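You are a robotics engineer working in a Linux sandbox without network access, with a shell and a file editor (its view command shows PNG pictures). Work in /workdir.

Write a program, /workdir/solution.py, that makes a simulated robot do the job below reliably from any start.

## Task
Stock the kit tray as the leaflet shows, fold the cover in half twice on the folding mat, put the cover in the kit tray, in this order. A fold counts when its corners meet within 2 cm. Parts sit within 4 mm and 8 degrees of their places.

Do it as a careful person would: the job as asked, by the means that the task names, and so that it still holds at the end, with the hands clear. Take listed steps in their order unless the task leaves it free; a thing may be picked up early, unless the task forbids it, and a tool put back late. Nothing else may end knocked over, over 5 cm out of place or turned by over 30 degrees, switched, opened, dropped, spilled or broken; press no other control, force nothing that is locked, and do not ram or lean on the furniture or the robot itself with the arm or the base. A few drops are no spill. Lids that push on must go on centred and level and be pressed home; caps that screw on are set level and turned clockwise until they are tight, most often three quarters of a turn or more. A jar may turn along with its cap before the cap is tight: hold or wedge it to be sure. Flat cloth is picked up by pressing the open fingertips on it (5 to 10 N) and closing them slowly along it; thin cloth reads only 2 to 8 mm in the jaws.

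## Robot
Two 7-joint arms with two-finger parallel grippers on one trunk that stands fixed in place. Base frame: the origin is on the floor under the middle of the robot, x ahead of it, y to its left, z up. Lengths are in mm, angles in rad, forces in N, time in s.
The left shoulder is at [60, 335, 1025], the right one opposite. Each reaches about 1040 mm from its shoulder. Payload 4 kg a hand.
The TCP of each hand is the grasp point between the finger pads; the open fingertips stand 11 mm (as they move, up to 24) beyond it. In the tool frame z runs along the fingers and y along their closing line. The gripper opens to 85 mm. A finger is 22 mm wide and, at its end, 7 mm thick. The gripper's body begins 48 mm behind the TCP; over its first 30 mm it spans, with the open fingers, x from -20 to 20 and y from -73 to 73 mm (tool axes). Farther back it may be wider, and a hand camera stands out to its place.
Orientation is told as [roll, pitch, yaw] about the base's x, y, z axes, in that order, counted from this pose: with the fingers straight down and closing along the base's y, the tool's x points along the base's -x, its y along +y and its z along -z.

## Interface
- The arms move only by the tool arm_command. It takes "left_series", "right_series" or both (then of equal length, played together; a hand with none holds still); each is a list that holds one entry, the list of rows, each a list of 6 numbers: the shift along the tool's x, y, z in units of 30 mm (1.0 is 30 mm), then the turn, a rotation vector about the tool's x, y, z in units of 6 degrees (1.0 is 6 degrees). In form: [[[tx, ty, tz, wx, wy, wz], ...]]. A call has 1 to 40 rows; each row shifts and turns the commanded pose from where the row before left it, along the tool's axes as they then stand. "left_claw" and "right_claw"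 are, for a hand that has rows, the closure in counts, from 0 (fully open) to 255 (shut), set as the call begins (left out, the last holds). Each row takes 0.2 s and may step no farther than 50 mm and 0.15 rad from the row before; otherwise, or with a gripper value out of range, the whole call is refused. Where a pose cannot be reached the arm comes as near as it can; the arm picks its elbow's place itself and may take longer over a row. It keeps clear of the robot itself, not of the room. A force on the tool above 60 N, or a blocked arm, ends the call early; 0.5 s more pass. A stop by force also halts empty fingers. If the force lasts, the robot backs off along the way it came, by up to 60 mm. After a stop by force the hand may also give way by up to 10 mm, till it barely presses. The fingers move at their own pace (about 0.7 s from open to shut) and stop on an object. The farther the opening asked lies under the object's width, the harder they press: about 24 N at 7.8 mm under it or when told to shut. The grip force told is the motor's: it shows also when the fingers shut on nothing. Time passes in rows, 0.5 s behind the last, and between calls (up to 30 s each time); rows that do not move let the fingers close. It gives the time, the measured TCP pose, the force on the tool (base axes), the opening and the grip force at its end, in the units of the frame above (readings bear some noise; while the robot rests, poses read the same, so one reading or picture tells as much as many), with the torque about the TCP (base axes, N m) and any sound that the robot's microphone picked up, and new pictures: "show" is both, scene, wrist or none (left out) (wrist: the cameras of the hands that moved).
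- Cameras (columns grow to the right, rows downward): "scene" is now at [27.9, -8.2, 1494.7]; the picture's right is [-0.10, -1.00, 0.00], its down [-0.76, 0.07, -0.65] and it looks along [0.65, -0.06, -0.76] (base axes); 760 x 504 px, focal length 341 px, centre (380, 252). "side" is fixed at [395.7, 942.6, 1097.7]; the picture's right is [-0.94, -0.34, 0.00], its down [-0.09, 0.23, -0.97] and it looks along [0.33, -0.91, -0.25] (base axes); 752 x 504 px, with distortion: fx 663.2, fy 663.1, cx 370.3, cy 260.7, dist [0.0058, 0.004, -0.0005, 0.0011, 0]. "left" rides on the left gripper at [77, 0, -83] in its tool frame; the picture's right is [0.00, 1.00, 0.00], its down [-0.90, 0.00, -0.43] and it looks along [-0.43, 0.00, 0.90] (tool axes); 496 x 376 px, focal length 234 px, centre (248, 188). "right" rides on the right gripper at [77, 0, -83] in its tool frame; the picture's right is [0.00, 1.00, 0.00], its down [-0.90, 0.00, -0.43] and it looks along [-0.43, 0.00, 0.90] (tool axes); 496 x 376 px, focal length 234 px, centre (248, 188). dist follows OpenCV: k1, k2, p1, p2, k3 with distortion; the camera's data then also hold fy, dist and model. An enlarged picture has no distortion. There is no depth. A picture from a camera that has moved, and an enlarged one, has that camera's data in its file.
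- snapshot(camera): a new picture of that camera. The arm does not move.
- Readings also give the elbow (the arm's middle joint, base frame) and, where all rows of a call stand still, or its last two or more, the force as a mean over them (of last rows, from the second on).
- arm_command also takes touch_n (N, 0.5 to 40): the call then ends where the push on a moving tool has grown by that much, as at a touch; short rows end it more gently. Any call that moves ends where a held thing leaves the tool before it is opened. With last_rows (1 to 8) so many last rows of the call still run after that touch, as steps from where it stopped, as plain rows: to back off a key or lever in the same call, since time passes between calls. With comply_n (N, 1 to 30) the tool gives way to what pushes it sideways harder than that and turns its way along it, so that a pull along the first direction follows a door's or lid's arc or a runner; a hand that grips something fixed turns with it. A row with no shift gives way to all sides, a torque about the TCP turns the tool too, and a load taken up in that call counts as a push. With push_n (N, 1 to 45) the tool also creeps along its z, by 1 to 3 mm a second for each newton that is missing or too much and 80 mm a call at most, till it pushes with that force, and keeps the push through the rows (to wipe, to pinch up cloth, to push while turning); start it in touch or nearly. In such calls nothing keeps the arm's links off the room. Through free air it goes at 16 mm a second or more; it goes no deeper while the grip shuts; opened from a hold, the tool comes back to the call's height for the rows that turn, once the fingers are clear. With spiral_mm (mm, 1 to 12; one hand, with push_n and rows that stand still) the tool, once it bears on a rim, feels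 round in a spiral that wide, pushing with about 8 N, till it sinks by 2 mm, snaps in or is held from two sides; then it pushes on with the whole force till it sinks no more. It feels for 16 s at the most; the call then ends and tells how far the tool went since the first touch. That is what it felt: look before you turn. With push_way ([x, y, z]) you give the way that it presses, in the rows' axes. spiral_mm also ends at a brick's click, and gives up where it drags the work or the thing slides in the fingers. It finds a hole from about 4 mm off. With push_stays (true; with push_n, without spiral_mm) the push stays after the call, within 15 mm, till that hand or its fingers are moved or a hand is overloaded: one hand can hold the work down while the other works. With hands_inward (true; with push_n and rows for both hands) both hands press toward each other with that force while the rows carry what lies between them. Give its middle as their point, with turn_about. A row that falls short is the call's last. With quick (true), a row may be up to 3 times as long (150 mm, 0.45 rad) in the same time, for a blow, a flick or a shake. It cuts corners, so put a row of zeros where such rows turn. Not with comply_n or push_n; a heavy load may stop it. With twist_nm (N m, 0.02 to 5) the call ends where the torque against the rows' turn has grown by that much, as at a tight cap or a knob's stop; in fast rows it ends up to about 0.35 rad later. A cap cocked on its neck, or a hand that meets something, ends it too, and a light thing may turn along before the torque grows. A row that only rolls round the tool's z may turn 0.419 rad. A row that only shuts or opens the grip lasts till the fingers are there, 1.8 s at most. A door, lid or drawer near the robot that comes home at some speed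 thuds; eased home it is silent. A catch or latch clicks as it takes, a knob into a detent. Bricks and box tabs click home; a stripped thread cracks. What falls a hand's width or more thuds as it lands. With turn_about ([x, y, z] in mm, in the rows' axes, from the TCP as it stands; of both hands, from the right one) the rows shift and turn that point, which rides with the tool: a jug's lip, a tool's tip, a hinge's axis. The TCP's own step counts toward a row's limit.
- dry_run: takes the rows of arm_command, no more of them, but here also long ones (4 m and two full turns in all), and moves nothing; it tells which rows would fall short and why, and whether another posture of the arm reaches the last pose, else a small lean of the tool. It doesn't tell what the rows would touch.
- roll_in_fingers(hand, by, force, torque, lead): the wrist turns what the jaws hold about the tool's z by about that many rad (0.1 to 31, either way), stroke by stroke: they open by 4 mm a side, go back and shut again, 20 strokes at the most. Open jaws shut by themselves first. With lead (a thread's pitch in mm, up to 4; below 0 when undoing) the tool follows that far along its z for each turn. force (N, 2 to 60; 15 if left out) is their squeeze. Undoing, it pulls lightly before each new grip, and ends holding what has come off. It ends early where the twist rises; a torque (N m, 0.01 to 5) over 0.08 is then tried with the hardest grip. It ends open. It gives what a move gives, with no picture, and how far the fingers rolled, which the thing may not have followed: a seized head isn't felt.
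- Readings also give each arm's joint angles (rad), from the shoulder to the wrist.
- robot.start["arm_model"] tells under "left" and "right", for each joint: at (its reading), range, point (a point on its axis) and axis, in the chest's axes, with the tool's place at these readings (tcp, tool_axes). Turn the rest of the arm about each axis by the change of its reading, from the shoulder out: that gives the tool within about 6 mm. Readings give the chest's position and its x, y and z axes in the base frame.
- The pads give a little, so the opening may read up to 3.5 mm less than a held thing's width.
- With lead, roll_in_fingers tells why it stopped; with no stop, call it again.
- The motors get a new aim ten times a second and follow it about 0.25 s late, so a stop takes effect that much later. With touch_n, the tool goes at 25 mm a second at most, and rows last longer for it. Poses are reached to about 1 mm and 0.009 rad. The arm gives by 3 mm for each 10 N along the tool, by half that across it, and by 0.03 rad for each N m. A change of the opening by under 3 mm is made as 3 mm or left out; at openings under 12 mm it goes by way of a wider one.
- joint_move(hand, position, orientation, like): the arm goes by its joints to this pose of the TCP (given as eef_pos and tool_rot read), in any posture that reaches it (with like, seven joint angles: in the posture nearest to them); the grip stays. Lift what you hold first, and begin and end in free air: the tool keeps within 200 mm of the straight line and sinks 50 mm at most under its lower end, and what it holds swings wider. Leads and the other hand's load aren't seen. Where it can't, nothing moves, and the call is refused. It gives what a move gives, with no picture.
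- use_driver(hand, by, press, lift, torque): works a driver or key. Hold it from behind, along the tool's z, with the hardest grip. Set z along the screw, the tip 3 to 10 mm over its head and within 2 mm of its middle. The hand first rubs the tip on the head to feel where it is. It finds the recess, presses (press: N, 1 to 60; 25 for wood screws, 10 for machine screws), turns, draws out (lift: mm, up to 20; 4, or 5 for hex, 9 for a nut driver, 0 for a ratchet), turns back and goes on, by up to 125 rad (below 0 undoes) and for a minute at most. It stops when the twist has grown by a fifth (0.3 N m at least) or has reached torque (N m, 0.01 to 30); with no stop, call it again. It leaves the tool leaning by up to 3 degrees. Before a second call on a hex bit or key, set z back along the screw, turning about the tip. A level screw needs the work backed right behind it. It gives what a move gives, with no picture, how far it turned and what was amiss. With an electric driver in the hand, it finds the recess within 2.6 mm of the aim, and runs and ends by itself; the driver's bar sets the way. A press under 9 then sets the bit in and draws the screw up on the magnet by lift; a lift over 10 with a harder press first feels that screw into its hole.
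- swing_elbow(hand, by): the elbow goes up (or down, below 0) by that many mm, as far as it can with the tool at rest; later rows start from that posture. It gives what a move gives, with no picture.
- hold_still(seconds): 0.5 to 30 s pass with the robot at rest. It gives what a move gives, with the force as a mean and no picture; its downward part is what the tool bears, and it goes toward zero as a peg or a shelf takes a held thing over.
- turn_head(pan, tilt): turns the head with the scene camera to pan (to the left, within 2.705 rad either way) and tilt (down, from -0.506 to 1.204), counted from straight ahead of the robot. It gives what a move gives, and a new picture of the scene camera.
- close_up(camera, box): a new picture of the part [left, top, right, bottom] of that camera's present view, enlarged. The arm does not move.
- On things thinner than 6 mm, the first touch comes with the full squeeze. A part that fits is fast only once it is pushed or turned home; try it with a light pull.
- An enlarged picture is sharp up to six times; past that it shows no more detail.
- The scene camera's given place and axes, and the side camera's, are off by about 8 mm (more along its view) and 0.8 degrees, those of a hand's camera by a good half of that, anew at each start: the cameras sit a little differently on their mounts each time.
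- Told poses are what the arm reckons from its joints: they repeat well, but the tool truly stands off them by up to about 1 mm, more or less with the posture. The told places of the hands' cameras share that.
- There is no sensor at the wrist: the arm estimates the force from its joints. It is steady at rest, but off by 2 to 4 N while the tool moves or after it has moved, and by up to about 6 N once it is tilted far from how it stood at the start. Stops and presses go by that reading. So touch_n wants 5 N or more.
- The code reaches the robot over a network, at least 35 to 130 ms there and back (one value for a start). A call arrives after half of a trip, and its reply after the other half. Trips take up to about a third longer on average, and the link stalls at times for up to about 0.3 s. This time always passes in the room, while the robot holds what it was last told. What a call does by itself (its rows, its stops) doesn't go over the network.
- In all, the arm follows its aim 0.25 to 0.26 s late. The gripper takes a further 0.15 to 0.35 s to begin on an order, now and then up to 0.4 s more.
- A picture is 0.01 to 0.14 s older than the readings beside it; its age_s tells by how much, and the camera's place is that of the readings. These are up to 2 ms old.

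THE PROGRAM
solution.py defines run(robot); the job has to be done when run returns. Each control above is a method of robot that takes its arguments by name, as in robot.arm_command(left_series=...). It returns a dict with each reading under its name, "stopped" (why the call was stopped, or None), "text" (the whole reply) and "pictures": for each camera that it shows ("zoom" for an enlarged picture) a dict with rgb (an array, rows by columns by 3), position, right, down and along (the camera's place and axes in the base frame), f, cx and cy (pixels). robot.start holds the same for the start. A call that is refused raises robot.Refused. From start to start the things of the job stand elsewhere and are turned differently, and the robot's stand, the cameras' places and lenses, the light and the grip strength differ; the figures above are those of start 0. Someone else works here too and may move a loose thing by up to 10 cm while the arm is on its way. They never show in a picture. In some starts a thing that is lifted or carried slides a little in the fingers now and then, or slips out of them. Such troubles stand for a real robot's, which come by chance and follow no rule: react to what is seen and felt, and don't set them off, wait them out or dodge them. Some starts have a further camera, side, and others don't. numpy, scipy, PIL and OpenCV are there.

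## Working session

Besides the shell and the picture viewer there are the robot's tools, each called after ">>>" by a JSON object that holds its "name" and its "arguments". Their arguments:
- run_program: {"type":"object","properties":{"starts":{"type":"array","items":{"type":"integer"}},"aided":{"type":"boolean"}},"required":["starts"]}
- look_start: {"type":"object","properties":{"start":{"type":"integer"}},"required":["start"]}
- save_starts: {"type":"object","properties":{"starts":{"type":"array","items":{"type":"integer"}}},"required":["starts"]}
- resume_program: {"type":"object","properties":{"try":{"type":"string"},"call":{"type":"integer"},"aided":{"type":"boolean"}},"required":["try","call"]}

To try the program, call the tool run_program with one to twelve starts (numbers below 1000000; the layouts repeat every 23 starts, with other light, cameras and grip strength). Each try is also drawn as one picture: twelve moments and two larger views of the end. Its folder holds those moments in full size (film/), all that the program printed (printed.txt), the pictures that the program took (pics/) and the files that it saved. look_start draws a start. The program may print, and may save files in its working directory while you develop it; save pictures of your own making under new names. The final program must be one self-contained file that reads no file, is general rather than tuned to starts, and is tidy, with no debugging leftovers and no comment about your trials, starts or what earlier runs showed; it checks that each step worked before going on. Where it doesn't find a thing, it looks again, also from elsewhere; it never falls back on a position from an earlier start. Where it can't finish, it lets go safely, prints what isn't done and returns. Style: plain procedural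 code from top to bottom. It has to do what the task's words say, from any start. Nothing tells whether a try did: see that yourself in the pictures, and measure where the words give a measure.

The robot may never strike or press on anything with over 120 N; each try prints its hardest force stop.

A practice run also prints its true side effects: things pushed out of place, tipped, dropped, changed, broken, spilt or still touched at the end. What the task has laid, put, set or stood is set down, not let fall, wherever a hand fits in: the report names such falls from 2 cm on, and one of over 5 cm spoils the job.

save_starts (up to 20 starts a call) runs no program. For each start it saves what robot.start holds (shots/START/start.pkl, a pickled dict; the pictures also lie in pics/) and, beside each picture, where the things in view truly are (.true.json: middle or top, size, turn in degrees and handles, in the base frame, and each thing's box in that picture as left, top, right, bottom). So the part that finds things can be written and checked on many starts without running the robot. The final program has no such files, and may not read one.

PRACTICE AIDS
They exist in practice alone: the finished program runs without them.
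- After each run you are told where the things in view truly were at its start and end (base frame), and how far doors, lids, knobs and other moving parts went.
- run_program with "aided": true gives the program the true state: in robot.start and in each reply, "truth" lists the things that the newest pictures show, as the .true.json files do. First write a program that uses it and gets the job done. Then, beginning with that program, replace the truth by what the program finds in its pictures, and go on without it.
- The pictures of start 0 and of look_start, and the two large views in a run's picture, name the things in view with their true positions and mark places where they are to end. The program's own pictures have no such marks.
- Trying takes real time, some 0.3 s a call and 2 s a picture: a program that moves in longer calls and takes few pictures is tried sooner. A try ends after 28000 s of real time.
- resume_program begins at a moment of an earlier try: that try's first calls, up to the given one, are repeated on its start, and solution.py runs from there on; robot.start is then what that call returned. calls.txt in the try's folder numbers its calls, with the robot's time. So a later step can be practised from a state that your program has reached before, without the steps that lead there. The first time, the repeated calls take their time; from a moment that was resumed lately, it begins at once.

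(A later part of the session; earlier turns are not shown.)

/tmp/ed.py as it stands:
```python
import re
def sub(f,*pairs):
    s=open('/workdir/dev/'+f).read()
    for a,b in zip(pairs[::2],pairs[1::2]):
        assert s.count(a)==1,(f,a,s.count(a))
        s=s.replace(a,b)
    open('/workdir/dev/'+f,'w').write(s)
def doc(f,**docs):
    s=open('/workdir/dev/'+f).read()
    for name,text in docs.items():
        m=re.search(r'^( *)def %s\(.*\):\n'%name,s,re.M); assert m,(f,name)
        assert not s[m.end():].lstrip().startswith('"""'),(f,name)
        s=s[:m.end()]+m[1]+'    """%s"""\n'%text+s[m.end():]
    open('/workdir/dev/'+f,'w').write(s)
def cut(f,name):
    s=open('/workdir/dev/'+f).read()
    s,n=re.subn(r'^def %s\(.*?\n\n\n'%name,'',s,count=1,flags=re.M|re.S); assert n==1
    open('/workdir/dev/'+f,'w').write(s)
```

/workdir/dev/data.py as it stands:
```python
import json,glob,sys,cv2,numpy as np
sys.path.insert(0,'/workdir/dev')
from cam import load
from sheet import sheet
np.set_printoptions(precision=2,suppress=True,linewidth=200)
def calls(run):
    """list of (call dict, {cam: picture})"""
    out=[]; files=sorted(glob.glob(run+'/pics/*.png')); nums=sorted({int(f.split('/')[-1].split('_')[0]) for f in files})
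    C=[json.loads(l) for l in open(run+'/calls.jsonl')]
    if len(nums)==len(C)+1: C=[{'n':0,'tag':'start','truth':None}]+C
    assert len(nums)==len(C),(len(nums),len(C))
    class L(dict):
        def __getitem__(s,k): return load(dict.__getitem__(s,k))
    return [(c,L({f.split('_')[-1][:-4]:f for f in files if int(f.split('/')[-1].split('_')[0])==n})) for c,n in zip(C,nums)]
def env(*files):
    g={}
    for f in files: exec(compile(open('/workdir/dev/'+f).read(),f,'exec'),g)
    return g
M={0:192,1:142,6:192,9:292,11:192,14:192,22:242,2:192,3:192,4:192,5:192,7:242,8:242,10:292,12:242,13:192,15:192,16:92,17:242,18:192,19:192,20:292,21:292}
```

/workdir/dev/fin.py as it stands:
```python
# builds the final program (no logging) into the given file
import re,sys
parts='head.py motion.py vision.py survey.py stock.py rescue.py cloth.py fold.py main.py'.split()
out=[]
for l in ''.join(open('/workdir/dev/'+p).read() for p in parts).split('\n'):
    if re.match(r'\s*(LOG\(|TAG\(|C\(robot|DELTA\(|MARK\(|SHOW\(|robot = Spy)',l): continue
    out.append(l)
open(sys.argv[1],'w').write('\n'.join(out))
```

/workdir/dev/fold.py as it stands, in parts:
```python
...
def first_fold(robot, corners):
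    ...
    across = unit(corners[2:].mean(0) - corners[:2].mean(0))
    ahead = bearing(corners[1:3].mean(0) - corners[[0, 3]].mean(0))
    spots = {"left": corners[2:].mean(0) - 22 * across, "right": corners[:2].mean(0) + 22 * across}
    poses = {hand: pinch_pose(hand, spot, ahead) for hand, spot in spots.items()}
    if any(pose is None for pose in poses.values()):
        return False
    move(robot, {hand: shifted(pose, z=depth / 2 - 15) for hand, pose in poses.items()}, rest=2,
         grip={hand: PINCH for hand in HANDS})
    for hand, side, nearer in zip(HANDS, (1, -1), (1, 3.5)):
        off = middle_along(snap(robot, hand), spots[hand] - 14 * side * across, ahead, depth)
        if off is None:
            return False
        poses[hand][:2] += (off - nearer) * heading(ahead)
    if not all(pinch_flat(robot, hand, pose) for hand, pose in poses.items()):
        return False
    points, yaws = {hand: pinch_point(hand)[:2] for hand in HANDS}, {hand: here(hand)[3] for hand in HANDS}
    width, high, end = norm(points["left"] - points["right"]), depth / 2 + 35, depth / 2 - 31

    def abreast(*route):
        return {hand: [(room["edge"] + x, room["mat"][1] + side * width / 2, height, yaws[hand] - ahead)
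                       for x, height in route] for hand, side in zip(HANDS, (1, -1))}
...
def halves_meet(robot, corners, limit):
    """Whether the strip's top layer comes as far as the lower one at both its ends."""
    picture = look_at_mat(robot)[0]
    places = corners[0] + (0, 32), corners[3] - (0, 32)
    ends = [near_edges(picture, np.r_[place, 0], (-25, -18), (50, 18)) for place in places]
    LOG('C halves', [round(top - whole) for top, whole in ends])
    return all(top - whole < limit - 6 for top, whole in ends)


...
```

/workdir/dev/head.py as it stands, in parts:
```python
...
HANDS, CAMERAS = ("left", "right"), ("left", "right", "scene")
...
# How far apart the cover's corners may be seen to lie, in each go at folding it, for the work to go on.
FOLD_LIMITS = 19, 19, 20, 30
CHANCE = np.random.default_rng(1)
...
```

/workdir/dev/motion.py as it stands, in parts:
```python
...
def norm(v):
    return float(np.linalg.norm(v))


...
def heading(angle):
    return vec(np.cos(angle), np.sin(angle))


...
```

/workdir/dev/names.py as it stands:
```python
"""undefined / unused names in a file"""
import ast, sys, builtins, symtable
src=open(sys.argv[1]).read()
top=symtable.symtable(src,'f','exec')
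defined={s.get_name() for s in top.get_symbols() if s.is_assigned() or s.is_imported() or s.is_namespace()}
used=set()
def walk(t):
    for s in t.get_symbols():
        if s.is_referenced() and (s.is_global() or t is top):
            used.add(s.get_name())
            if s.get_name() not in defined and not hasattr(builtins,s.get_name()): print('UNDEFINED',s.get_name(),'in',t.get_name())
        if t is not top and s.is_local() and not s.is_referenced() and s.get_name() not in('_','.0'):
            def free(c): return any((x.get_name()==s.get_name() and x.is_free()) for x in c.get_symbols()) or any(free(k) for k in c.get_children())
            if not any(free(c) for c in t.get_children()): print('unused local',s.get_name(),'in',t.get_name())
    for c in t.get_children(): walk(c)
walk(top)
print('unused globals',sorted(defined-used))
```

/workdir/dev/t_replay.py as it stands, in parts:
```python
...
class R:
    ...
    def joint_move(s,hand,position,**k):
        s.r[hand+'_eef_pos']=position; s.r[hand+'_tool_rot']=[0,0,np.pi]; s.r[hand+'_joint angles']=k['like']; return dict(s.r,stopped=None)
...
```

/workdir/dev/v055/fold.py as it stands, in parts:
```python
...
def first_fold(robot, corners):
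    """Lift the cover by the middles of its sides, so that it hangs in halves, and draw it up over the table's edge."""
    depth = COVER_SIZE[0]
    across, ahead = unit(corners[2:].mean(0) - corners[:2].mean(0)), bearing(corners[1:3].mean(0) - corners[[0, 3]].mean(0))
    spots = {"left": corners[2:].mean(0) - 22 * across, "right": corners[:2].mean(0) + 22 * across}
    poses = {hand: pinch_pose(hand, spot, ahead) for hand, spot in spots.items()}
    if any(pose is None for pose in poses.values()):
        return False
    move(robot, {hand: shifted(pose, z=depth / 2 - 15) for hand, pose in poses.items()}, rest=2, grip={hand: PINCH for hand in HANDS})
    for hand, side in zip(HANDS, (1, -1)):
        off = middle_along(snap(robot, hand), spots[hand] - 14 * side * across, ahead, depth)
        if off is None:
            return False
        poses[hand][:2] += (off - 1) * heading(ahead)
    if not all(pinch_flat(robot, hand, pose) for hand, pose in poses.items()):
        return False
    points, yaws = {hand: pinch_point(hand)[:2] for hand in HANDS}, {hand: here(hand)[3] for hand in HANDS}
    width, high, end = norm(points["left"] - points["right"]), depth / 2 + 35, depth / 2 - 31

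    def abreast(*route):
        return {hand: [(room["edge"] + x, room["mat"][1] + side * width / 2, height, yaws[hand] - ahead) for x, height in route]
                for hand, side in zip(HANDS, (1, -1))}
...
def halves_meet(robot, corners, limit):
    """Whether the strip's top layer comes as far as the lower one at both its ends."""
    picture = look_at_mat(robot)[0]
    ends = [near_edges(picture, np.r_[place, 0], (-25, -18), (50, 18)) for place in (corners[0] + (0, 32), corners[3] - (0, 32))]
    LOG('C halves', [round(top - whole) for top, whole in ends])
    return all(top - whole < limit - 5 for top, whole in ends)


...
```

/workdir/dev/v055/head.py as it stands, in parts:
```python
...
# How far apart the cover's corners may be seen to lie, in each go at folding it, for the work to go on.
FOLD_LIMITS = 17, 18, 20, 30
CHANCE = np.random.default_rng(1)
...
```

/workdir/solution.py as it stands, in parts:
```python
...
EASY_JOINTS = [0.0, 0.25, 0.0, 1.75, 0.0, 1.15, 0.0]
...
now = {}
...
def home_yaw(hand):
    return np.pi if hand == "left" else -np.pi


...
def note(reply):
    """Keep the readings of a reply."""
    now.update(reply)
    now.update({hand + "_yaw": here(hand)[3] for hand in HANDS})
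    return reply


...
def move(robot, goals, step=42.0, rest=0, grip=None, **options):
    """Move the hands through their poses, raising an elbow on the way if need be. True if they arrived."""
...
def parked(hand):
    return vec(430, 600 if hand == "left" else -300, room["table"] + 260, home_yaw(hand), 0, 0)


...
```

```bash
cd /workdir; diff dev/v055/fold.py dev/fold.py | tail -n +78; echo =======; diff dev/v055/cloth.py dev/cloth.py | tail -n +78; echo ======; cat dev/dbg.py | head -120
```

```text
<     """Lift the strip by the middles of its long sides, draw it up over the table's edge and steer its fold toward the tray.
---
>     """Lift the strip by the middles of its long sides, draw it up over the table's edge and steer it toward the tray.
143c152,153
<     if not move(robot, {"left": shifted(pinch_pose("left", far, along), z=length / 2 - 20)}, rest=2, grip={"left": PINCH}):
---
>     pose = pinch_pose("left", far, along)
>     if pose is None or not move(robot, {"left": shifted(pose, z=length / 2 - 20)}, rest=2, grip={"left": PINCH}):
150,151c160,162
<     far += (crease - 26, offs[1] + 4)
<     if not (clamp_overhang(robot, near[1] + offs[0] + 16) and pinch_flat(robot, "left", pinch_pose("left", far, along))):
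---
>     far += (crease - 26, offs[1] + 6)
>     pose = pinch_pose("left", far, along)
>     if pose is None or not (clamp_overhang(robot, near[1] + offs[0] + 16) and pinch_flat(robot, "left", pose)):
156a168
>         """Move the line between the hands through (x, y, height, bearing, right hand's roll)."""
160c172,173
<             pose = np.r_[vec(x, y) - half * heading(way), mat_top() + height + 2, way - quarter - roll, (1.0 if roll else 1.25) * heading(way)]
---
>             lean = (1.0 if roll else 1.25) * heading(way)
>             pose = np.r_[vec(x, y) - half * heading(way), mat_top() + height + 2, way - quarter - roll, lean]
162c175,176
<         return all(pose is not None for pose in goals["left"]) and move(robot, goals, step=step) and all(map(grips_cloth, HANDS))
---
>         reached = all(pose is not None for pose in goals["left"]) and move(robot, goals, step=step)
>         return reached and all(map(grips_cloth, HANDS))
167,168c181,183
<     for attempt in range(3):
<         bend = [(goal[0] - 110 + 110 * np.sin(way), lane - 110 + 110 * np.cos(way), 14, quarter - way, roll) for way in np.linspace(0, quarter, 7)]
---
>     for _ in range(3):
>         bend = [(goal[0] - 110 + 110 * np.sin(way), lane - 110 + 110 * np.cos(way), 14, quarter - way, roll)
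>                 for way in np.linspace(0, quarter, 7)]
170,171c185,186
<                 and carry((x + 20, lane, high, quarter / 3, 0), (x - 30, lane, high, quarter * 2 / 3, 0), (edge - 52, lane, high, quarter, 0),
<                           (edge - 52, lane, 70, quarter, 0), step=25)
---
>                 and carry((x + 20, lane, high, quarter / 3, 0), (x - 30, lane, high, quarter * 2 / 3, 0),
>                           (edge - 52, lane, high, quarter, 0), (edge - 52, lane, 70, quarter, 0), step=25)
177,178c192,193
<         DELTA('laid %d roll %.2f lead %.0f' % (attempt, roll, lead))
<         if -11 < lead < 12:
---
>         DELTA('laid %d roll %.2f lead %.0f' % (_, roll, lead))
>         if -11 < lead < 19:
195c210,211
<         y = outer[1] - 42 + 0.4 * np.median(first_lines(plan_view(picture, local_to_base(frame, grid), mat_top() + 1.5)))
---
>         view = plan_view(picture, local_to_base(frame, grid), mat_top() + 1.5)
>         y = outer[1] - 42 + 0.4 * np.median(first_lines(view))
249c265,266
<     stations = [(0.25, rim + 65, 34), (0.2, rim + 35, 42), (0.1, rim - 30, 42), (0, rim - 110, 25), (0, -62, 16), (0, -82, 14)]
---
>     stations = [(0.25, rim + 65, 34), (0.2, rim + 35, 42), (0.1, rim - 30, 42),
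>                 (0, rim - 110, 25), (0, -62, 16), (0, -82, 14)]
310c327,329
<     if not (is_rectangle(outline, COVER_SIZE / (2, 1)) and halves_meet(robot, corners, limit) and second_fold(robot, corners)):
---
>     if not (is_rectangle(outline, COVER_SIZE / (2, 1)) and halves_meet(robot, corners, limit)):
>         return None
>     if not second_fold(robot, corners):
=======
299c319
<     """Hang the cover from the left hand and trail it over the mat; its last tip is a corner, which the right hand takes."""
---
>     """Hang the cover from the left hand and trail it over the mat; the right hand takes its last tip, a corner."""
301c321,322
<     if not carry_cloth(robot, {"left": [(*pinch_point("left")[:2], 150, here("left")[3]), (x, y + 40, 560, np.pi)]}, rest=4):
---
>     route = [(*pinch_point("left")[:2], 150, here("left")[3]), (x, y + 40, 560, np.pi)]
>     if not carry_cloth(robot, {"left": route}, rest=4):
346c367,368
<     Held by a short side, it is laid askew, so that a long side can be taken next.
---
>     Held by a short side, it is laid askew, so that a long side can be taken next. Gives the two places where
>     the hands let go, or None.
356,357c378,379
<         return {hand: [(*local_to_base(lane, (x, side * width / 2)), height, yaws[hand] + lane[2]) for x, height in points]
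<                 for hand, side in zip(HANDS, (1, -1))}
---
>         return {hand: [(*local_to_base(lane, (x, side * width / 2)), height, yaws[hand] + lane[2])
>                        for x, height in points] for hand, side in zip(HANDS, (1, -1))}
375c397,398
<     return list(places.values()) if all(map(grips_cloth, HANDS)) and lay_down(robot, places, 36 * heading(lane[2]), 5) else None
---
>     laid = all(map(grips_cloth, HANDS)) and lay_down(robot, places, 36 * heading(lane[2]), 5)
>     return list(places.values()) if laid else None
378a402
>     """Whether the cover lies open and square to the table, with a long side toward the robot."""
389,390c413,414
<     for attempt in range(18):
<         TAG('spread', attempt)
---
>     for _ in range(18):
>         TAG('spread', _)
======


import time as _time, pickle as _pickle, json as _json
np.set_printoptions(precision=2, suppress=True, linewidth=220)
_D = {'n': 0, 'truth': {}}
def LOG(*a):
    with open('log.txt', 'a') as f: print(*a, file=f)
def cover():
    return _D['truth'].get('cover')
class Spy:
    def __init__(s, robot):
        s._r = robot; s.start = robot.start; s.Refused = robot.Refused
        for t in robot.start.get('truth') or []: _D['truth'][t['name']] = t
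    def __getattr__(s, name):
        def call(**kw):
            _D['n'] += 1
            r = getattr(s._r, name)(**kw)
            hs = [h for h in ('left', 'right') if h + '_series' in kw or kw.get('hand') == h]
            o = {k: (round(v, 2) if isinstance(v, float) else v) for k, v in kw.items() if not k.endswith('_series') and k != 'push_way'}
            n = [len(kw[k][0]) for k in kw if k.endswith('_series')][:1]
            (hs or name == 'close_up') and LOG('#%d' % _D['n'], r.get('t', ''), name[:5], *n, *['%s=%s' % a for a in o.items()], *['|%s %s r%s F%s w%s e%d' % (h[0], r[h + '_eef_pos'], np.round(r[h + '_tool_rot'], 2).tolist(), r[h + '_force'], r[h + '_gripper_width'], r[h + '_elbow'][1]) for h in hs if h + '_eef_pos' in r])
            if hs:
                for l in r['text'].split('\n'):
                    if not l.startswith(('t:', 'left_', 'right_', 'chest', 'head', 'left joints', 'right joints')): LOG('   !', l)
            for t in r.get('truth') or []: _D['truth'][t['name']] = t
            _D['all'] = r.get('truth')
            if room.get('held') and r.get('truth'):
                pl, fr = measured('right')
                for t in r['truth']:
                    if t['name'].endswith(room['held']['kind']) and norm(np.array(t['centre']) - pl) < 70: LOG('      inhand', fr.T @ (np.array(t['centre']) - pl), t['centre'], 'tilt', t.get('tilt'))
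            c = cover()
            if c and c['own_corners'] != _D.get('lastc'):
                _D['lastc'] = c['own_corners']
                LOG('      cover', np.array(c['own_corners']).astype(int).tolist(), c['lies_open'], c['top_z'])
            if r.get('pictures'):
                with open('calls.jsonl', 'a') as f:
                    print(_json.dumps({'n': _D['n'], 'cams': list(r['pictures']), 'truth': r.get('truth'), 'tag': _D.get('tag'), 'now': {k: v for k, v in {**now, **r}.items() if k.startswith(('left_', 'right_'))}}), file=f)
            return r
        return call
def TAG(*a):
    _D['tag'] = ' '.join(map(str, a)); LOG('==', *a)
def SHOW(robot, *hands):
    for h in hands: robot.snapshot(camera=h)
P = dict(inset=26, left=0.5, right=-4, slack=0, up=2, roll=1.45, bite=57, lay=('low', 0))
def C(robot, tag, *cams):
    for c in cams:
        if c == 't': zoom_on(robot, 'scene', room['scene'], at_level([room['tray'][:2] + d for d in ((-130, -170), (-130, 400), (180, 400), (180, -170))], 742))
        elif c != 'none': SHOW(robot, c)
    if not cams: zoom_on(robot, 'scene', room['scene'], at_level([room['mat'][:2] + d for d in ((-300, -330), (-300, 260), (220, 260), (220, -330))], 742))
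    if not cover(): return True
    o = np.array(cover()['own_corners'])
    D = np.linalg.norm(o[:, None] - o, axis=-1)[np.triu_indices(4, 1)]
    LOG('C', tag, '#%d' % _D['n'], round(opening('left'), 1), round(opening('right'), 1), o.astype(int).tolist(), np.sort(D).astype(int).tolist())
    return True

def MARK():
    if cover():
        o = np.array(cover()['own_corners']); _D['idx'] = [int(np.argmax((o - o.mean(0))[:, :2] @ w)) for w in ((-1, -1), (1, -1), (1, 1), (-1, 1))]
def DELTA(tag):
    if cover() and 'idx' in _D:
        o = np.array(cover()['own_corners'])[_D['idx']]
        LOG('C delta', tag, 'acw' if (_D['idx'][1] - _D['idx'][0]) % 4 == 1 else 'cw', 'w%.1f' % opening('right'), '%d,%d' % tuple(o[0, :2]), *['%d,%d,%d' % tuple(p - o[0]) for p in o[1:]], 'gap %.0f' % np.linalg.norm(o[:, None] - o, axis=-1).max())
```

```bash
cd /workdir; sed -n 70,92p dev/cloth.py; cat dev/t_56.py; ls runs | tail -30; tail -5 runs/056_start172/printed.txt; tail -12 runs/056_start172/calls.txt | cut -c1-300
```

```text
    for spare in (40, 250):
        picture, low, high = look_at_mat(robot, spare)
        outline = cover_outline(picture, low, high)
        if outline is not None and (spare > 40 or ((outline > low + 3) & (outline < high - 4)).all()):
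            return outline
    raise RuntimeError("the cover was not found")


def park(robot):
    """Take both hands out of the scene camera's view, and unwind a wrist that has flipped over."""
    arrived = move(robot, {hand: parked(hand) for hand in HANDS}, grip={hand: PINCH for hand in HANDS})
    for hand in HANDS:
        if now[hand + "_joint angles"][5] < 0 or not arrived:
            note(robot.joint_move(hand=hand, position=parked(hand)[:3].tolist(), orientation=[0, 0, np.pi],
                                  like=EASY_JOINTS))
            now[hand + "_yaw"] = home_yaw(hand)


def see_cover(robot):
    park(robot)
    return view_cover(robot)


from data import *
import os,pickle
g={}; exec(compile(open('/workdir/solution.py').read(),'final','exec'),g)
globals().update({k:v for k,v in g.items() if not k.startswith('__') and k!='run'})
def pics(run):
    L=[l.split() for l in open(run+'/calls.txt')]; name={int(l[0]):l[3] for l in L}
    ns=[n for n in name if name[n] in('snapshot','close_up','turn_head')]
    fs=sorted(glob.glob(run+'/pics/*.png'),key=lambda f:int(os.path.basename(f).split('_')[0])); st=[f for f in fs if '/000_' in f]; fs=[f for f in fs if f not in st]
    assert len(ns)==len(fs),(len(ns),len(fs))
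    return name,st,dict(zip(ns,fs))
def room_for(run):
    name,st,P=pics(run); it=iter(P.values())
    class R:
        start=dict(pictures={f.split('_')[-1][:-4]:load(f) for f in st})
        def snapshot(s,camera): return dict(pictures={camera:load(next(it))})
    room.clear(); room.update(stocked=[],held=None,error={c:np.zeros(6) for c in CAMERAS},gain={c:np.ones(3) for c in CAMERAS})
    g['move']=lambda *a,**k:True; g['face_head']=lambda *a:load(next(it))
    g['survey'](R())
def events(run):
    name,st,P=pics(run); out=[]; ns=list(P)
    for i,n in enumerate(ns):
        f=P[n]
        if n<110 or not f.endswith('zoom.png'): continue
        j=json.load(open(f[:-3]+'json')); z=j['position'][2]
        if z<1200:
            if abs(z-942)<6 and abs(j['along'][1])>0.3 and 'turn_head' in [name[k] for k in range(10,n)]: out.append(('L' if 'left' in P[n-1] else 'R',n,f,P[ns[i-2]]))
        elif name.get(n+1)=='close_up' and name[n-1]=='close_up': out.append(('strip',n,f,P[n+1]))
        elif 'swing_elbow' in [name[k] for k in range(n-3,n)] and name[n-1]=='arm_command' : out.append(('lay',n,f,None))
    return out
if __name__=='__main__':
  for run in sys.argv[1:]:
    room_for(run); s=run[-3:]+' m%d'%room['mat'][1]; D=[]
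    for kind,n,f,f2 in events(run):
        if kind=='strip':
            p=developed('scene',load(f)); o=cover_outline(p,room['mat'][:2]-500,room['mat'][:2]+500); c=corners_of(o); p=developed('scene',load(f2))
            e=[near_edges(p,np.r_[pl,0],(-25,-18),(50,18)) for pl in (c[0]+(0,32),c[3]-(0,32))]
            s+='\n   #%d halves %s'%(n,[round(a-b) for a,b in e])
        elif kind=='lay':
            p=developed('scene',load(f)); g['look_at_mat']=lambda r:(p,)
            goal=vec(room["tray"][0] + 9 - 0.3 * max(room["mat"][1] - 170, 0), room["mat"][1] - 218)
            s+=' lay%+.0f'%g['top_lead'](None,np.r_[goal+(-92,180),0])
        else:
            hand='left' if kind=='L' else 'right'; raw=load(f); p=developed(hand,raw)
            ang=bearing(raw['right'])
            ang=wrap(ang,np.pi); org=raw['position'][:2]-(-40*heading(ang)+75*heading(ang+np.pi/2)); fr=np.r_[org,ang]
            top,lower=corners_in(p,fr); s+=' %s%d(%d;%d)'%(kind,n,span_of(np.r_[[top],lower]),span_of(lower))
            grid=lattice((-40,-55),(50,35),0.5); im=np.uint8(plan_view(p,local_to_base(fr,grid),mat_top()+1.5).clip(0,255))[::-1,::-1,::-1].copy()
            for q,col in [(top,(0,0,255))]+[(l,(255,0,0)) for l in lower]: cv2.circle(im,(int((35-q[1])*2),int((50-q[0])*2)),3,col,1)
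            D.append((im,run[-3:]+kind+str(n)))
    print(s,flush=True); pickle.dump(D,open('/tmp/c%s.pkl'%run[-3:],'wb'))
054_start145
054_start147
054_start148
054_start154
054_start155
054_start158
055_start159
055_start160
055_start161
055_start162
055_start163
055_start164
055_start165
055_start166
055_start167
055_start168
055_start169
055_start170
056_start171
056_start172
056_start173
056_start174
056_start175
056_start176
056_start177
056_start178
056_start179
056_start180
056_start181
056_start182
Not done: folding the cover and putting it in the tray (it found no way there; nothing moved).
374 723.1 s close_up
375 724.9 s arm_command
376 727.9 s arm_command
377 733.3 s arm_command
378 734.6 s arm_command
379 735.4 s arm_command
380 736.2 s arm_command
381 738.1 s arm_command
382 738.9 s arm_command
383 739.7 s arm_command
384 740.5 s arm_command
385 753.5 s joint_move
```

```bash
cd /workdir; python - <<'E'
import glob,os,time,collections
R=collections.defaultdict(list)
for d in sorted(glob.glob('runs/0[3-5]*')):
    try:
        L=open(d+'/calls.txt').read().strip().split('\n'); t=float(L[-1].split()[1]); t0=0
    except Exception as e: continue
    fs=glob.glob(d+'/**',recursive=True); m=[os.path.getmtime(f) for f in fs]
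    R[d[5:8]].append((t,len(L),len(glob.glob(d+'/pics/*.png')),min(m),max(m)))
for k,v in R.items():
    print(k,len(v),time.strftime('%d %H:%M',time.gmtime(min(x[3] for x in v))),time.strftime('%d %H:%M',time.gmtime(max(x[4] for x in v))),'sim',[int(x[0]) for x in v])
E
for d in runs/055* runs/056*; do echo $d $(stat -c %y $d/calls.txt | cut -c12-19) $(tail -1 $d/calls.txt | cut -c1-30) $(ls $d/pics/*.png | wc -l); done; nproc
```

```text
030 1 01 00:00 24 03:04 sim [194]
031 1 01 00:00 24 03:09 sim [251]
032 8 01 00:00 24 03:37 sim [147, 699, 427, 182, 506, 473, 491, 359]
033 1 01 00:00 24 03:54 sim [376]
034 1 01 00:00 24 03:58 sim [376]
035 1 01 00:00 24 04:00 sim [376]
036 12 01 00:00 24 04:34 sim [623, 572, 552, 575, 560, 576, 492, 200, 565, 503, 110, 474]
037 6 01 00:00 24 05:12 sim [331, 491, 379, 400, 272, 391]
038 8 01 00:00 24 05:49 sim [478, 332, 426, 318, 340, 369, 561, 410]
039 1 01 00:00 24 06:12 sim [292]
040 1 01 00:00 24 06:15 sim [311]
041 1 01 00:00 24 06:17 sim [309]
042 1 01 00:00 24 06:21 sim [317]
043 1 01 00:00 24 06:23 sim [299]
044 1 01 00:00 24 06:24 sim [307]
045 8 01 00:00 24 06:56 sim [596, 343, 517, 780, 720, 735, 621, 600]
046 1 01 00:00 24 07:05 sim [336]
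047 10 01 00:00 24 07:48 sim [766, 830, 731, 743, 1066, 971, 542, 1213, 528, 843]
048 1 01 00:00 24 08:44 sim [559]
049 1 01 00:00 24 08:57 sim [630]
050 12 01 00:00 24 09:34 sim [840, 518, 827, 551, 445, 598, 594, 667, 675, 477, 539, 785]
051 12 01 00:00 24 10:54 sim [588, 619, 963, 490, 518, 1298, 1281, 1159, 1055, 488, 803, 613]
052 12 01 00:00 24 11:45 sim [387, 395, 412, 356, 456, 455, 409, 425, 390, 366, 356, 472]
053 12 01 00:00 24 14:05 sim [2246, 912, 565, 836, 620, 813, 1687, 331, 801, 606, 631, 1117]
054 12 01 00:00 24 15:12 sim [820, 749, 574, 576, 738, 626, 599, 685, 552, 647, 631, 873]
055 12 01 00:00 24 16:36 sim [570, 589, 646, 495, 1458, 327, 629, 763, 747, 570, 544, 546]
056 12 01 00:00 24 18:55 sim [1209, 753, 1435, 1454, 845, 933, 559, 945, 1122, 1289, 1032, 1516]
runs/055_start159 00:00:00 323 570.6 s arm_command 102
runs/055_start160 00:00:00 324 589.9 s arm_command 102
runs/055_start161 00:00:00 360 646.7 s arm_command 113
runs/055_start162 00:00:00 285 495.3 s arm_command 96
runs/055_start163 00:00:00 709 1458.6 s arm_command 185
runs/055_start164 00:00:00 255 327.3 s arm_command 110
runs/055_start165 00:00:00 359 629.9 s arm_command 113
runs/055_start166 00:00:00 403 763.8 s arm_command 118
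runs/055_start167 00:00:00 416 747.6 s arm_command 126
runs/055_start168 00:00:00 322 570.2 s arm_command 101
runs/055_start169 00:00:00 309 544.4 s arm_command 104
runs/055_start170 00:00:00 304 546.8 s arm_command 100
runs/056_start171 00:00:00 616 1209.7 s arm_command 164
runs/056_start172 00:00:00 385 753.5 s joint_move 111
runs/056_start173 00:00:00 714 1435.5 s arm_command 185
runs/056_start174 00:00:00 720 1454.9 s arm_command 179
runs/056_start175 00:00:00 429 845.5 s arm_command 120
runs/056_start176 00:00:00 488 933.1 s arm_command 136
runs/056_start177 00:00:00 307 559.7 s arm_command 97
runs/056_start178 00:00:00 473 945.1 s arm_command 125
runs/056_start179 00:00:00 589 1122.5 s arm_command 159
runs/056_start180 00:00:00 640 1289.5 s arm_command 169
runs/056_start181 00:00:00 540 1032.8 s arm_command 146
runs/056_start182 00:00:00 708 1516.2 s arm_command 170
2
```

```bash
cd /workdir/dev; mkdir -p v056; cp head.py motion.py vision.py survey.py stock.py rescue.py cloth.py fold.py main.py v056/; cp ../solution.py v056/solution.py
python - <<'E'
import sys; sys.path.insert(0,'/tmp')
from ed import sub
sub('fold.py','for hand, side, nearer in zip(HANDS, (1, -1), (1, 3.5)):','for hand, side in zip(HANDS, (1, -1)):',
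 '(off - nearer) * heading(ahead)','(off - 1) * heading(ahead)',
 'limit - 6 for','limit - 5 for','offs[1] + 6','offs[1] + 4','-11 < lead < 19','-11 < lead < 12')
sub('head.py','FOLD_LIMITS = 19, 19, 20, 30','FOLD_LIMITS = 17, 18, 20, 30')
E
diff v056/fold.py fold.py; diff v056/head.py head.py; sed -n 25,200p motion.py
```

```text
91c91
<     for hand, side, nearer in zip(HANDS, (1, -1), (1, 3.5)):
---
>     for hand, side in zip(HANDS, (1, -1)):
95c95
<         poses[hand][:2] += (off - nearer) * heading(ahead)
---
>         poses[hand][:2] += (off - 1) * heading(ahead)
121c121
<     return all(top - whole < limit - 6 for top, whole in ends)
---
>     return all(top - whole < limit - 5 for top, whole in ends)
160c160
<     far += (crease - 26, offs[1] + 6)
---
>     far += (crease - 26, offs[1] + 4)
193c193
<         if -11 < lead < 19:
---
>         if -11 < lead < 12:
41c41
< FOLD_LIMITS = 19, 19, 20, 30
---
> FOLD_LIMITS = 17, 18, 20, 30
def wrap(angle, period=2 * np.pi):
    return (angle + period / 2) % period - period / 2


def turn(rotvec):
    return cv2.Rodrigues(np.array(rotvec, float))[0]


def axes(pose):
    """The tool's x, y and z, as columns, at a hand pose."""
    return turn([pose[5], -pose[4], 0]) @ turn([0, 0, pose[3]]) @ HAND_DOWN


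def home_yaw(hand):
    return np.pi if hand == "left" else -np.pi


def measured(hand):
    """Place and axes of the tool as last read."""
    return (np.array(now[hand + "_eef_pos"], float),
            Rotation.from_euler("xyz", now[hand + "_tool_rot"]).as_matrix() @ HAND_DOWN)


def here(hand):
    """The hand's pose as last read, with its yaw counted on past full turns."""
    place, frame = measured(hand)
    lean = unit(frame[:2, 2]) * np.arccos(np.clip(-frame[2, 2], -1, 1))
    upright = turn([-lean[1], lean[0], 0]) @ frame
    last = now.get(hand + "_yaw", home_yaw(hand) - np.sign(home_yaw(hand)) * now[hand + "_joint angles"][6])
    return np.r_[place, last + wrap(bearing(-upright[:, 0]) - last), lean]


def opening(hand):
    return now[hand + "_gripper_width"]


def tip_length(width):
    """How far the fingertips stand beyond the TCP at this opening."""
    return np.sqrt(57.7 ** 2 - (width / 2 - 5.2) ** 2) - 33.0


def counts(width):
    return int(np.clip(round(255 * (1 - width / 85.0)), 0, 255))


def yaw_for(hand, closing):
    """The yaw with the least wrist turn at which the jaws close along this bearing."""
    return home_yaw(hand) + wrap(closing - np.pi / 2 - home_yaw(hand), np.pi)


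def forearm_way(hand, wrist):
    """The forearm's direction when the wrist is at this place and the elbow is up."""
    span, along = norm(wrist - SHOULDER[hand]), unit(wrist - SHOULDER[hand])
    at_wrist = np.arccos(np.clip((span ** 2 + FOREARM ** 2 - UPPER_ARM ** 2) / (2 * span * FOREARM), -1, 1))
    return np.cos(at_wrist) * along - np.sin(at_wrist) * unit(UP - along[2] * along)


def within_reach(hand, pose):
    fingers = axes(pose)[:, 2]
    wrist = pose[:3] - WRIST_TO_TCP * fingers
    return 300 < norm(wrist - SHOULDER[hand]) < 722 and forearm_way(hand, wrist) @ fingers > np.cos(1.8)


def reaching(hand, place, yaw, way=None, least=0.0, most=1.4, tip=0.0):
    """The least leaning pose that brings the point this far beyond the TCP to the place, or None."""
    outward = unit((place - SHOULDER[hand])[:2])
    way = outward if way is None else way * np.copysign(1, way @ outward)
    for lean in np.arange(least, most, 0.02):
        pose = np.r_[place, yaw, lean * way]
        pose[:3] -= tip * axes(pose)[:, 2]
        if within_reach(hand, pose):
            return pose
    return None


def arm_frames(hand, joints):
    """The tool's place and axes, and each joint's point and axis, at these joint angles."""
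    model = room["arm_model"][hand]
    frame, shift, points, lines = np.eye(3), np.array(now["chest position"], float), [], []
    for point, axis, change in zip(np.array(model["point"]), model["axis"], joints - np.array(model["at"])):
        points.append(frame @ point + shift)
        lines.append(frame @ axis)
        step = turn(unit(axis) * change)
        shift, frame = shift + frame @ (point - step @ point), frame @ step
    return frame @ model["tcp"] + shift, frame @ np.transpose(model["tool_axes"]), np.array(points), np.array(lines)


def follow(hand, joints, pose):
    """The joint angles that the arm will have when it has gone on to a nearby pose."""
    for _ in range(3):
        place, frame, points, lines = arm_frames(hand, joints)
        error = np.r_[(pose[:3] - place) / 1000, Rotation.from_matrix(axes(pose) @ frame.T).as_rotvec()]
        jacobian = np.r_[np.cross(lines, place - points).T / 1000, lines.T]
        joints = joints + jacobian.T @ np.linalg.solve(jacobian @ jacobian.T + 1e-4 * np.eye(6), error)
    return joints


def elbow_sag(hand, joints):
    """How far the elbow hangs under its highest place, and where it is."""
    points = arm_frames(hand, joints)[2]
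    along = unit(points[5] - points[1])
    elbow = points[3] - points[1]
    elbow -= (elbow @ along) * along
    return (unit(UP - along[2] * along) * norm(elbow) - elbow)[2], points[3]


def rows_before_elbow_strays(hand, path, raised):
    """How many poses of the path can be run before the elbow sinks too low or comes near the wall."""
    joints = np.array(now[hand + "_joint angles"], float)
    most = max(110, raised * (elbow_sag(hand, joints)[0] + 70))
    for done, pose in enumerate(path):
        joints = follow(hand, joints, pose)
        sag, elbow = elbow_sag(hand, joints)
        if sag > most or (sag > 8 and elbow[1] < room["wall"] + 120):
            return done
    return len(path)


def note(reply):
    """Keep the readings of a reply."""
    now.update(reply)
    now.update({hand + "_yaw": here(hand)[3] for hand in HANDS})
    return reply


def rows_along(start, path):
    """The rows of arm_command that lead through these poses."""
    place, frame, rows = start[:3], axes(start), []
    for pose in path:
        spin = Rotation.from_matrix(frame.T @ axes(pose)).as_rotvec()
        rows.append(np.r_[frame.T @ (pose[:3] - place) / 30, np.degrees(spin) / 6].tolist())
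        place, frame = pose[:3], axes(pose)
    return rows


def move(robot, goals, step=42.0, rest=0, grip=None, **options):
    """Move the hands through their poses, raising an elbow on the way if need be. True if they arrived."""
    goals = {hand: np.atleast_2d(poses) for hand, poses in goals.items()}
    paths = {hand: [here(hand)] for hand in goals}
    for leg in range(max(len(poses) for poses in goals.values())):
        changes = {hand: poses[min(leg, len(poses) - 1)] - paths[hand][-1] for hand, poses in goals.items()}
        count = 1 + int(max(max(norm(c[:3]) / step, (abs(c[3]) + norm(c[4:])) / 0.135) for c in changes.values()))
        for hand, change in changes.items():
            paths[hand] += list(paths[hand][-1] + np.outer(np.arange(1, count + 1) / count, change))
    paths = {hand: path[1:] + [path[-1]] * rest for hand, path in paths.items()}
    options.update({hand + "_claw": counts(width) for hand, width in (grip or {}).items()})
    raised = False
    while True:
        clear = {hand: rows_before_elbow_strays(hand, path[:40], raised) for hand, path in paths.items()}
        left = len(next(iter(paths.values())))
        count = min(clear.values())
        if not raised and count < min(left, 40):
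            for hand in paths:
                if clear[hand] < min(left, 40) and elbow_sag(hand, now[hand + "_joint angles"])[0] > 3:
                    note(robot.swing_elbow(hand=hand, by=300))
            raised = True
            continue
        half_turns = [sum(abs(pose[3] - here(hand)[3]) < 2.9 for pose in path) for hand, path in paths.items()]
        count = max(min(count, *half_turns), 1)
        series = {hand + "_series": [rows_along(here(hand), path[:count])] for hand, path in paths.items()}
        if note(robot.arm_command(**series, **options))["stopped"]:
            return False
        if any(norm(here(hand)[:3] - path[count - 1][:3]) > 15 or abs(here(hand)[3] - path[count - 1][3]) > 0.15
               for hand, path in paths.items()):
            return False
        if count == left:
            return True
        paths, raised = {hand: path[count:] for hand, path in paths.items()}, False


def stay(robot, hands, rows, grip=None, **options):
    """Rest for some rows, while the jaws move or the fingers press."""
    options.update({hand + "_claw": counts(width) for hand, width in (grip or {}).items()})
    return note(robot.arm_command(**{hand + "_series": [[[0.0] * 6] * rows] for hand in hands}, **options))
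```

```bash
cd /workdir/dev; python - <<'E'
import sys; sys.path.insert(0,'/tmp')
from ed import sub
sub('cloth.py','''            note(robot.joint_move(hand=hand, position=parked(hand)[:3].tolist(), orientation=[0, 0, np.pi],
                                  like=EASY_JOINTS))
            now[hand + "_yaw"] = home_yaw(hand)
''','''            try:
                note(robot.joint_move(hand=hand, position=parked(hand)[:3].tolist(), orientation=[0, 0, np.pi],
                                      like=EASY_JOINTS))
                now[hand + "_yaw"] = home_yaw(hand)
            except robot.Refused:
                move(robot, {hand: parked(hand)})
''')
E
python fin.py /workdir/solution.py; python names.py /workdir/solution.py | grep -v "unused local"; diff v056/solution.py ../solution.py; grep -n "joint_move" ../solution.py; timeout 100 python t_replay.py /workdir/solution.py 055_start159 | tail -3
```

```text
unused globals ['run']
41c41
< FOLD_LIMITS = 19, 19, 20, 30
---
> FOLD_LIMITS = 17, 18, 20, 30
1235,1237c1235,1240
<             note(robot.joint_move(hand=hand, position=parked(hand)[:3].tolist(), orientation=[0, 0, np.pi],
<                                   like=EASY_JOINTS))
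<             now[hand + "_yaw"] = home_yaw(hand)
---
>             try:
>                 note(robot.joint_move(hand=hand, position=parked(hand)[:3].tolist(), orientation=[0, 0, np.pi],
>                                       like=EASY_JOINTS))
>                 now[hand + "_yaw"] = home_yaw(hand)
>             except robot.Refused:
>                 move(robot, {hand: parked(hand)})
1661c1664
<     for hand, side, nearer in zip(HANDS, (1, -1), (1, 3.5)):
---
>     for hand, side in zip(HANDS, (1, -1)):
1665c1668
<         poses[hand][:2] += (off - nearer) * heading(ahead)
---
>         poses[hand][:2] += (off - 1) * heading(ahead)
1690c1693
<     return all(top - whole < limit - 6 for top, whole in ends)
---
>     return all(top - whole < limit - 5 for top, whole in ends)
1729c1732
<     far += (crease - 26, offs[1] + 6)
---
>     far += (crease - 26, offs[1] + 4)
1761c1764
<         if -11 < lead < 19:
---
>         if -11 < lead < 12:
1236:                note(robot.joint_move(hand=hand, position=parked(hand)[:3].tolist(), orientation=[0, 0, np.pi],
ended 99 99
not called ['arm_frames', 'follow', 'elbow_sag', 'is_thread', 'look_down', 'look_again', 'label_is_upright', 'block', 'showing_only', 'find_fallen', 'pitched', 'reached_from_above', 'ways_to_grip', 'plan_rescue', 'free_spots', 'rescue', 'put_down', 'empty_hand', 'fetch_back']
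```

>>> {"name": "run_program", "arguments": {"starts": [183,184,185,186,187,188], "aided": false}}

```text
start 183: the program ran to its end; ended at 1031 s after 520 calls; force stops 0; side effects: none; picture: runs/057_start183/film.png
truly, at the start (base frame, mm): thread spool middle [567.0, -275.0, 773.0], turned 21.0 degrees; webbing coil middle [551.0, -33.0, 752.0], turned 70.0 degrees; piping reel middle [665.0, -86.0, 752.0], turned -61.0 degrees; webbing coil middle [634.0, -544.0, 752.0], turned 144.0 degrees; piping reel middle [546.0, -157.0, 752.0], turned -21.0 degrees; tack box middle [566.0, -438.0, 762.0], turned 15.0 degrees; cover middle [696.0, 297.0, 763.0], its own corners [[796.0, 290.0, 743.0], [695.0, 198.0, 743.0], [711.0, 261.0, 785.0], [674.0, 392.0, 743.0]], 27% lying open; folding mat top [718.0, 242.0, 742.0], turned -90.0 degrees; kit tray top [818.0, -298.0, 744.0], turned -90.0 degrees; kit tray middle [778.0, -298.0, 765.0], turned -90.0 degrees
truly, at the end (base frame, mm): thread spool middle [659.0, -190.0, 777.0], turned 24.0 degrees; webbing coil middle [659.0, -263.0, 756.0], turned 66.0 degrees; piping reel middle [660.0, -334.0, 781.0], turned -60.0 degrees; webbing coil middle [660.0, -262.0, 781.0], turned 148.0 degrees; piping reel middle [659.0, -334.0, 756.0], turned -28.0 degrees; tack box middle [663.0, -406.0, 766.0], turned 90.0 degrees; cover middle [802.0, -294.0, 749.0], its own corners [[703.0, -234.0, 753.0], [714.0, -225.0, 751.0], [703.0, -213.0, 765.0], [703.0, -233.0, 761.0]], 26% lying open; folding mat top [718.0, 242.0, 742.0], turned -90.0 degrees; kit tray top [818.0, -298.0, 744.0], turned -90.0 degrees; kit tray middle [778.0, -298.0, 765.0], turned -90.0 degrees

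start 184: the program ran to its end; ended at 1048 s after 555 calls; force stops 0; side effects: none; picture: runs/057_start184/film.png
truly, at the start (base frame, mm): thread spool middle [547.0, -353.0, 773.0], turned 141.0 degrees; webbing coil middle [675.0, -124.0, 752.0], turned -157.0 degrees; piping reel middle [575.0, -138.0, 752.0], turned -118.0 degrees; webbing coil middle [545.0, -474.0, 752.0], turned -28.0 degrees; piping reel middle [551.0, -230.0, 752.0], turned 92.0 degrees; tack box middle [592.0, -597.0, 762.0], turned 103.0 degrees; cover middle [692.0, 199.0, 764.0], its own corners [[776.0, 234.0, 743.0], [728.0, 108.0, 743.0], [747.0, 175.0, 790.0], [626.0, 341.0, 748.0]], 23% lying open; kit tray top [818.0, -348.0, 744.0], turned -90.0 degrees; kit tray middle [778.0, -348.0, 765.0], turned -90.0 degrees
truly, at the end (base frame, mm): thread spool middle [661.0, -240.0, 777.0], turned 144.0 degrees; webbing coil middle [660.0, -311.0, 781.0], turned -155.0 degrees; piping reel middle [660.0, -384.0, 756.0], turned -123.0 degrees; webbing coil middle [660.0, -311.0, 756.0], turned -33.0 degrees; piping reel middle [660.0, -383.0, 781.0], turned 95.0 degrees; tack box middle [661.0, -455.0, 766.0], turned 90.0 degrees; cover middle [817.0, -338.0, 749.0], its own corners [[735.0, -243.0, 757.0], [732.0, -246.0, 745.0], [733.0, -238.0, 750.0], [730.0, -243.0, 752.0]], 25% lying open; folding mat top [718.0, 192.0, 742.0], turned -90.0 degrees; kit tray top [818.0, -348.0, 744.0], turned -90.0 degrees; kit tray middle [778.0, -348.0, 765.0], turned -90.0 degrees

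start 185: the program ran to its end; ended at 963 s after 476 calls; force stops 0; side effects: none; picture: runs/057_start185/film.png
truly, at the start (base frame, mm): thread spool middle [567.0, -433.0, 773.0], turned 112.0 degrees; webbing coil middle [657.0, -196.0, 752.0], turned 8.0 degrees; piping reel middle [560.0, -214.0, 752.0], turned -111.0 degrees; webbing coil middle [526.0, -599.0, 752.0], turned 162.0 degrees; piping reel middle [558.0, -349.0, 752.0], turned 47.0 degrees; tack box middle [632.0, -630.0, 762.0], turned 128.0 degrees; cover middle [684.0, 142.0, 766.0], its own corners [[754.0, 195.0, 743.0], [732.0, 60.0, 743.0], [674.0, 114.0, 801.0], [604.0, 206.0, 743.0]], 20% lying open; kit tray top [818.0, -398.0, 744.0], turned -90.0 degrees
truly, at the end (base frame, mm): thread spool middle [660.0, -290.0, 777.0], turned 115.0 degrees; webbing coil middle [660.0, -362.0, 756.0], turned 3.0 degrees; piping reel middle [659.0, -434.0, 756.0], turned -115.0 degrees; webbing coil middle [660.0, -362.0, 781.0], turned 165.0 degrees; piping reel middle [660.0, -434.0, 781.0], turned 49.0 degrees; tack box middle [660.0, -506.0, 766.0], turned 90.0 degrees; cover middle [815.0, -394.0, 749.0], its own corners [[732.0, -296.0, 745.0], [743.0, -303.0, 759.0], [731.0, -299.0, 758.0], [727.0, -311.0, 745.0]], 24% lying open; folding mat top [718.0, 142.0, 742.0], turned -90.0 degrees; kit tray top [818.0, -398.0, 744.0], turned -90.0 degrees; kit tray middle [778.0, -398.0, 765.0], turned -90.0 degrees

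start 186: the program ran to its end; ended at 593 s after 330 calls; force stops 0; side effects: none; picture: runs/057_start186/film.png
truly, at the start (base frame, mm): thread spool middle [536.0, -335.0, 773.0], turned -91.0 degrees; webbing coil middle [626.0, -126.0, 752.0], turned -74.0 degrees; piping reel middle [550.0, -145.0, 752.0], turned -75.0 degrees; webbing coil middle [544.0, -426.0, 752.0], turned 173.0 degrees; piping reel middle [554.0, -262.0, 752.0], turned -90.0 degrees; tack box middle [650.0, -558.0, 762.0], turned -150.0 degrees; cover middle [687.0, 155.0, 764.0], its own corners [[780.0, 174.0, 743.0], [723.0, 51.0, 743.0], [677.0, 105.0, 811.0], [646.0, 234.0, 743.0]], 25% lying open; kit tray top [818.0, -348.0, 744.0], turned -90.0 degrees; kit tray middle [778.0, -348.0, 765.0], turned -90.0 degrees
truly, at the end (base frame, mm): thread spool middle [661.0, -241.0, 777.0], turned -89.0 degrees; webbing coil middle [661.0, -311.0, 781.0], turned -71.0 degrees; piping reel middle [661.0, -383.0, 756.0], turned -80.0 degrees; webbing coil middle [659.0, -312.0, 756.0], turned 168.0 degrees; piping reel middle [659.0, -384.0, 781.0], turned -88.0 degrees; tack box middle [660.0, -455.0, 766.0], turned -90.0 degrees; cover middle [803.0, -329.0, 749.0], its own corners [[709.0, -235.0, 750.0], [716.0, -240.0, 749.0], [716.0, -241.0, 745.0], [713.0, -239.0, 764.0]], 25% lying open; folding mat top [718.0, 192.0, 742.0], turned -90.0 degrees; kit tray top [818.0, -348.0, 744.0], turned -90.0 degrees; kit tray middle [778.0, -348.0, 765.0], turned -90.0 degrees

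start 187: the program ran to its end; ended at 1411 s after 719 calls; force stops 0; side effects: none; picture: runs/057_start187/film.png
truly, at the start (base frame, mm): thread spool middle [541.0, -358.0, 773.0], turned -116.0 degrees; webbing coil middle [523.0, -107.0, 752.0], turned -27.0 degrees; piping reel middle [715.0, -144.0, 752.0], turned 146.0 degrees; webbing coil middle [568.0, -454.0, 752.0], turned -96.0 degrees; piping reel middle [541.0, -241.0, 752.0], turned -134.0 degrees; tack box middle [635.0, -614.0, 762.0], turned 100.0 degrees; cover middle [712.0, 245.0, 764.0], its own corners [[803.0, 256.0, 743.0], [725.0, 140.0, 743.0], [714.0, 213.0, 799.0], [670.0, 354.0, 743.0]], 24% lying open; kit tray top [818.0, -348.0, 744.0], turned -90.0 degrees; kit tray middle [778.0, -348.0, 765.0], turned -90.0 degrees
truly, at the end (base frame, mm): thread spool middle [659.0, -240.0, 777.0], turned -112.0 degrees; webbing coil middle [659.0, -311.0, 781.0], turned -22.0 degrees; piping reel middle [659.0, -384.0, 781.0], turned 150.0 degrees; webbing coil middle [660.0, -311.0, 756.0], turned -102.0 degrees; piping reel middle [659.0, -384.0, 756.0], turned -140.0 degrees; tack box middle [660.0, -456.0, 766.0], turned 90.0 degrees; cover middle [800.0, -326.0, 751.0], its own corners [[719.0, -210.0, 755.0], [725.0, -260.0, 749.0], [728.0, -243.0, 745.0], [719.0, -224.0, 753.0]], 25% lying open; folding mat top [718.0, 192.0, 742.0], turned -90.0 degrees; kit tray top [818.0, -348.0, 744.0], turned -90.0 degrees; kit tray middle [778.0, -348.0, 765.0], turned -90.0 degrees

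start 188: the program ran to its end; ended at 754 s after 405 calls; force stops 0; side effects: none; picture: runs/057_start188/film.png
truly, at the start (base frame, mm): thread spool middle [567.0, -376.0, 773.0], turned -73.0 degrees; webbing coil middle [543.0, -77.0, 753.0], turned -52.0 degrees; piping reel middle [667.0, -143.0, 752.0], turned -61.0 degrees; webbing coil middle [544.0, -477.0, 752.0], turned 25.0 degrees; piping reel middle [557.0, -186.0, 752.0], turned -105.0 degrees; tack box middle [597.0, -603.0, 762.0], turned -168.0 degrees; cover middle [674.0, 211.0, 766.0], its own corners [[754.0, 263.0, 743.0], [749.0, 127.0, 743.0], [750.0, 202.0, 787.0], [582.0, 270.0, 743.0]], 24% lying open; kit tray top [818.0, -348.0, 744.0], turned -90.0 degrees; kit tray middle [778.0, -348.0, 765.0], turned -90.0 degrees
truly, at the end (base frame, mm): thread spool middle [662.0, -240.0, 777.0], turned -69.0 degrees; webbing coil middle [661.0, -311.0, 781.0], turned -49.0 degrees; piping reel middle [661.0, -384.0, 781.0], turned -60.0 degrees; webbing coil middle [661.0, -312.0, 756.0], turned 20.0 degrees; piping reel middle [661.0, -384.0, 756.0], turned -110.0 degrees; tack box middle [660.0, -456.0, 766.0], turned 90.0 degrees; cover middle [815.0, -346.0, 749.0], its own corners [[723.0, -260.0, 756.0], [720.0, -272.0, 747.0], [724.0, -260.0, 747.0], [719.0, -269.0, 747.0]], 24% lying open; folding mat top [718.0, 192.0, 742.0], turned -90.0 degrees; kit tray top [818.0, -348.0, 744.0], turned -90.0 degrees; kit tray middle [778.0, -348.0, 765.0], turned -90.0 degrees
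```

```bash
cd /workdir; python - <<'E'
import numpy as np
C={183:[[703,-234,753],[714,-225,751],[703,-213,765],[703,-233,761]],
184:[[735,-243,757],[732,-246,745],[733,-238,750],[730,-243,752]],
185:[[732,-296,745],[743,-303,759],[731,-299,758],[727,-311,745]],
186:[[709,-235,750],[716,-240,749],[716,-241,745],[713,-239,764]],
187:[[719,-210,755],[725,-260,749],[728,-243,745],[719,-224,753]],
188:[[723,-260,756],[720,-272,747],[724,-260,747],[719,-269,747]]}
for k,c in C.items():
    c=np.array(c,float); d=c[:,None]-c
    print(k,'3D %.1f'%np.linalg.norm(d,axis=-1).max(),'xy %.1f'%np.linalg.norm(d[...,:2],axis=-1).max())
E
for s in 183 184 185 186 187 188; do echo "$s: $(cat runs/057_start$s/printed.txt)"; done
```

```text
183 3D 24.2 xy 21.0
184 3D 12.7 xy 8.1
185 3D 22.7 xy 17.9
186 3D 19.3 xy 9.2
187 3D 50.7 xy 50.4
188 3D 15.3 xy 12.6
183: 
184: 
185: 
186: 
187: 
188: 
```

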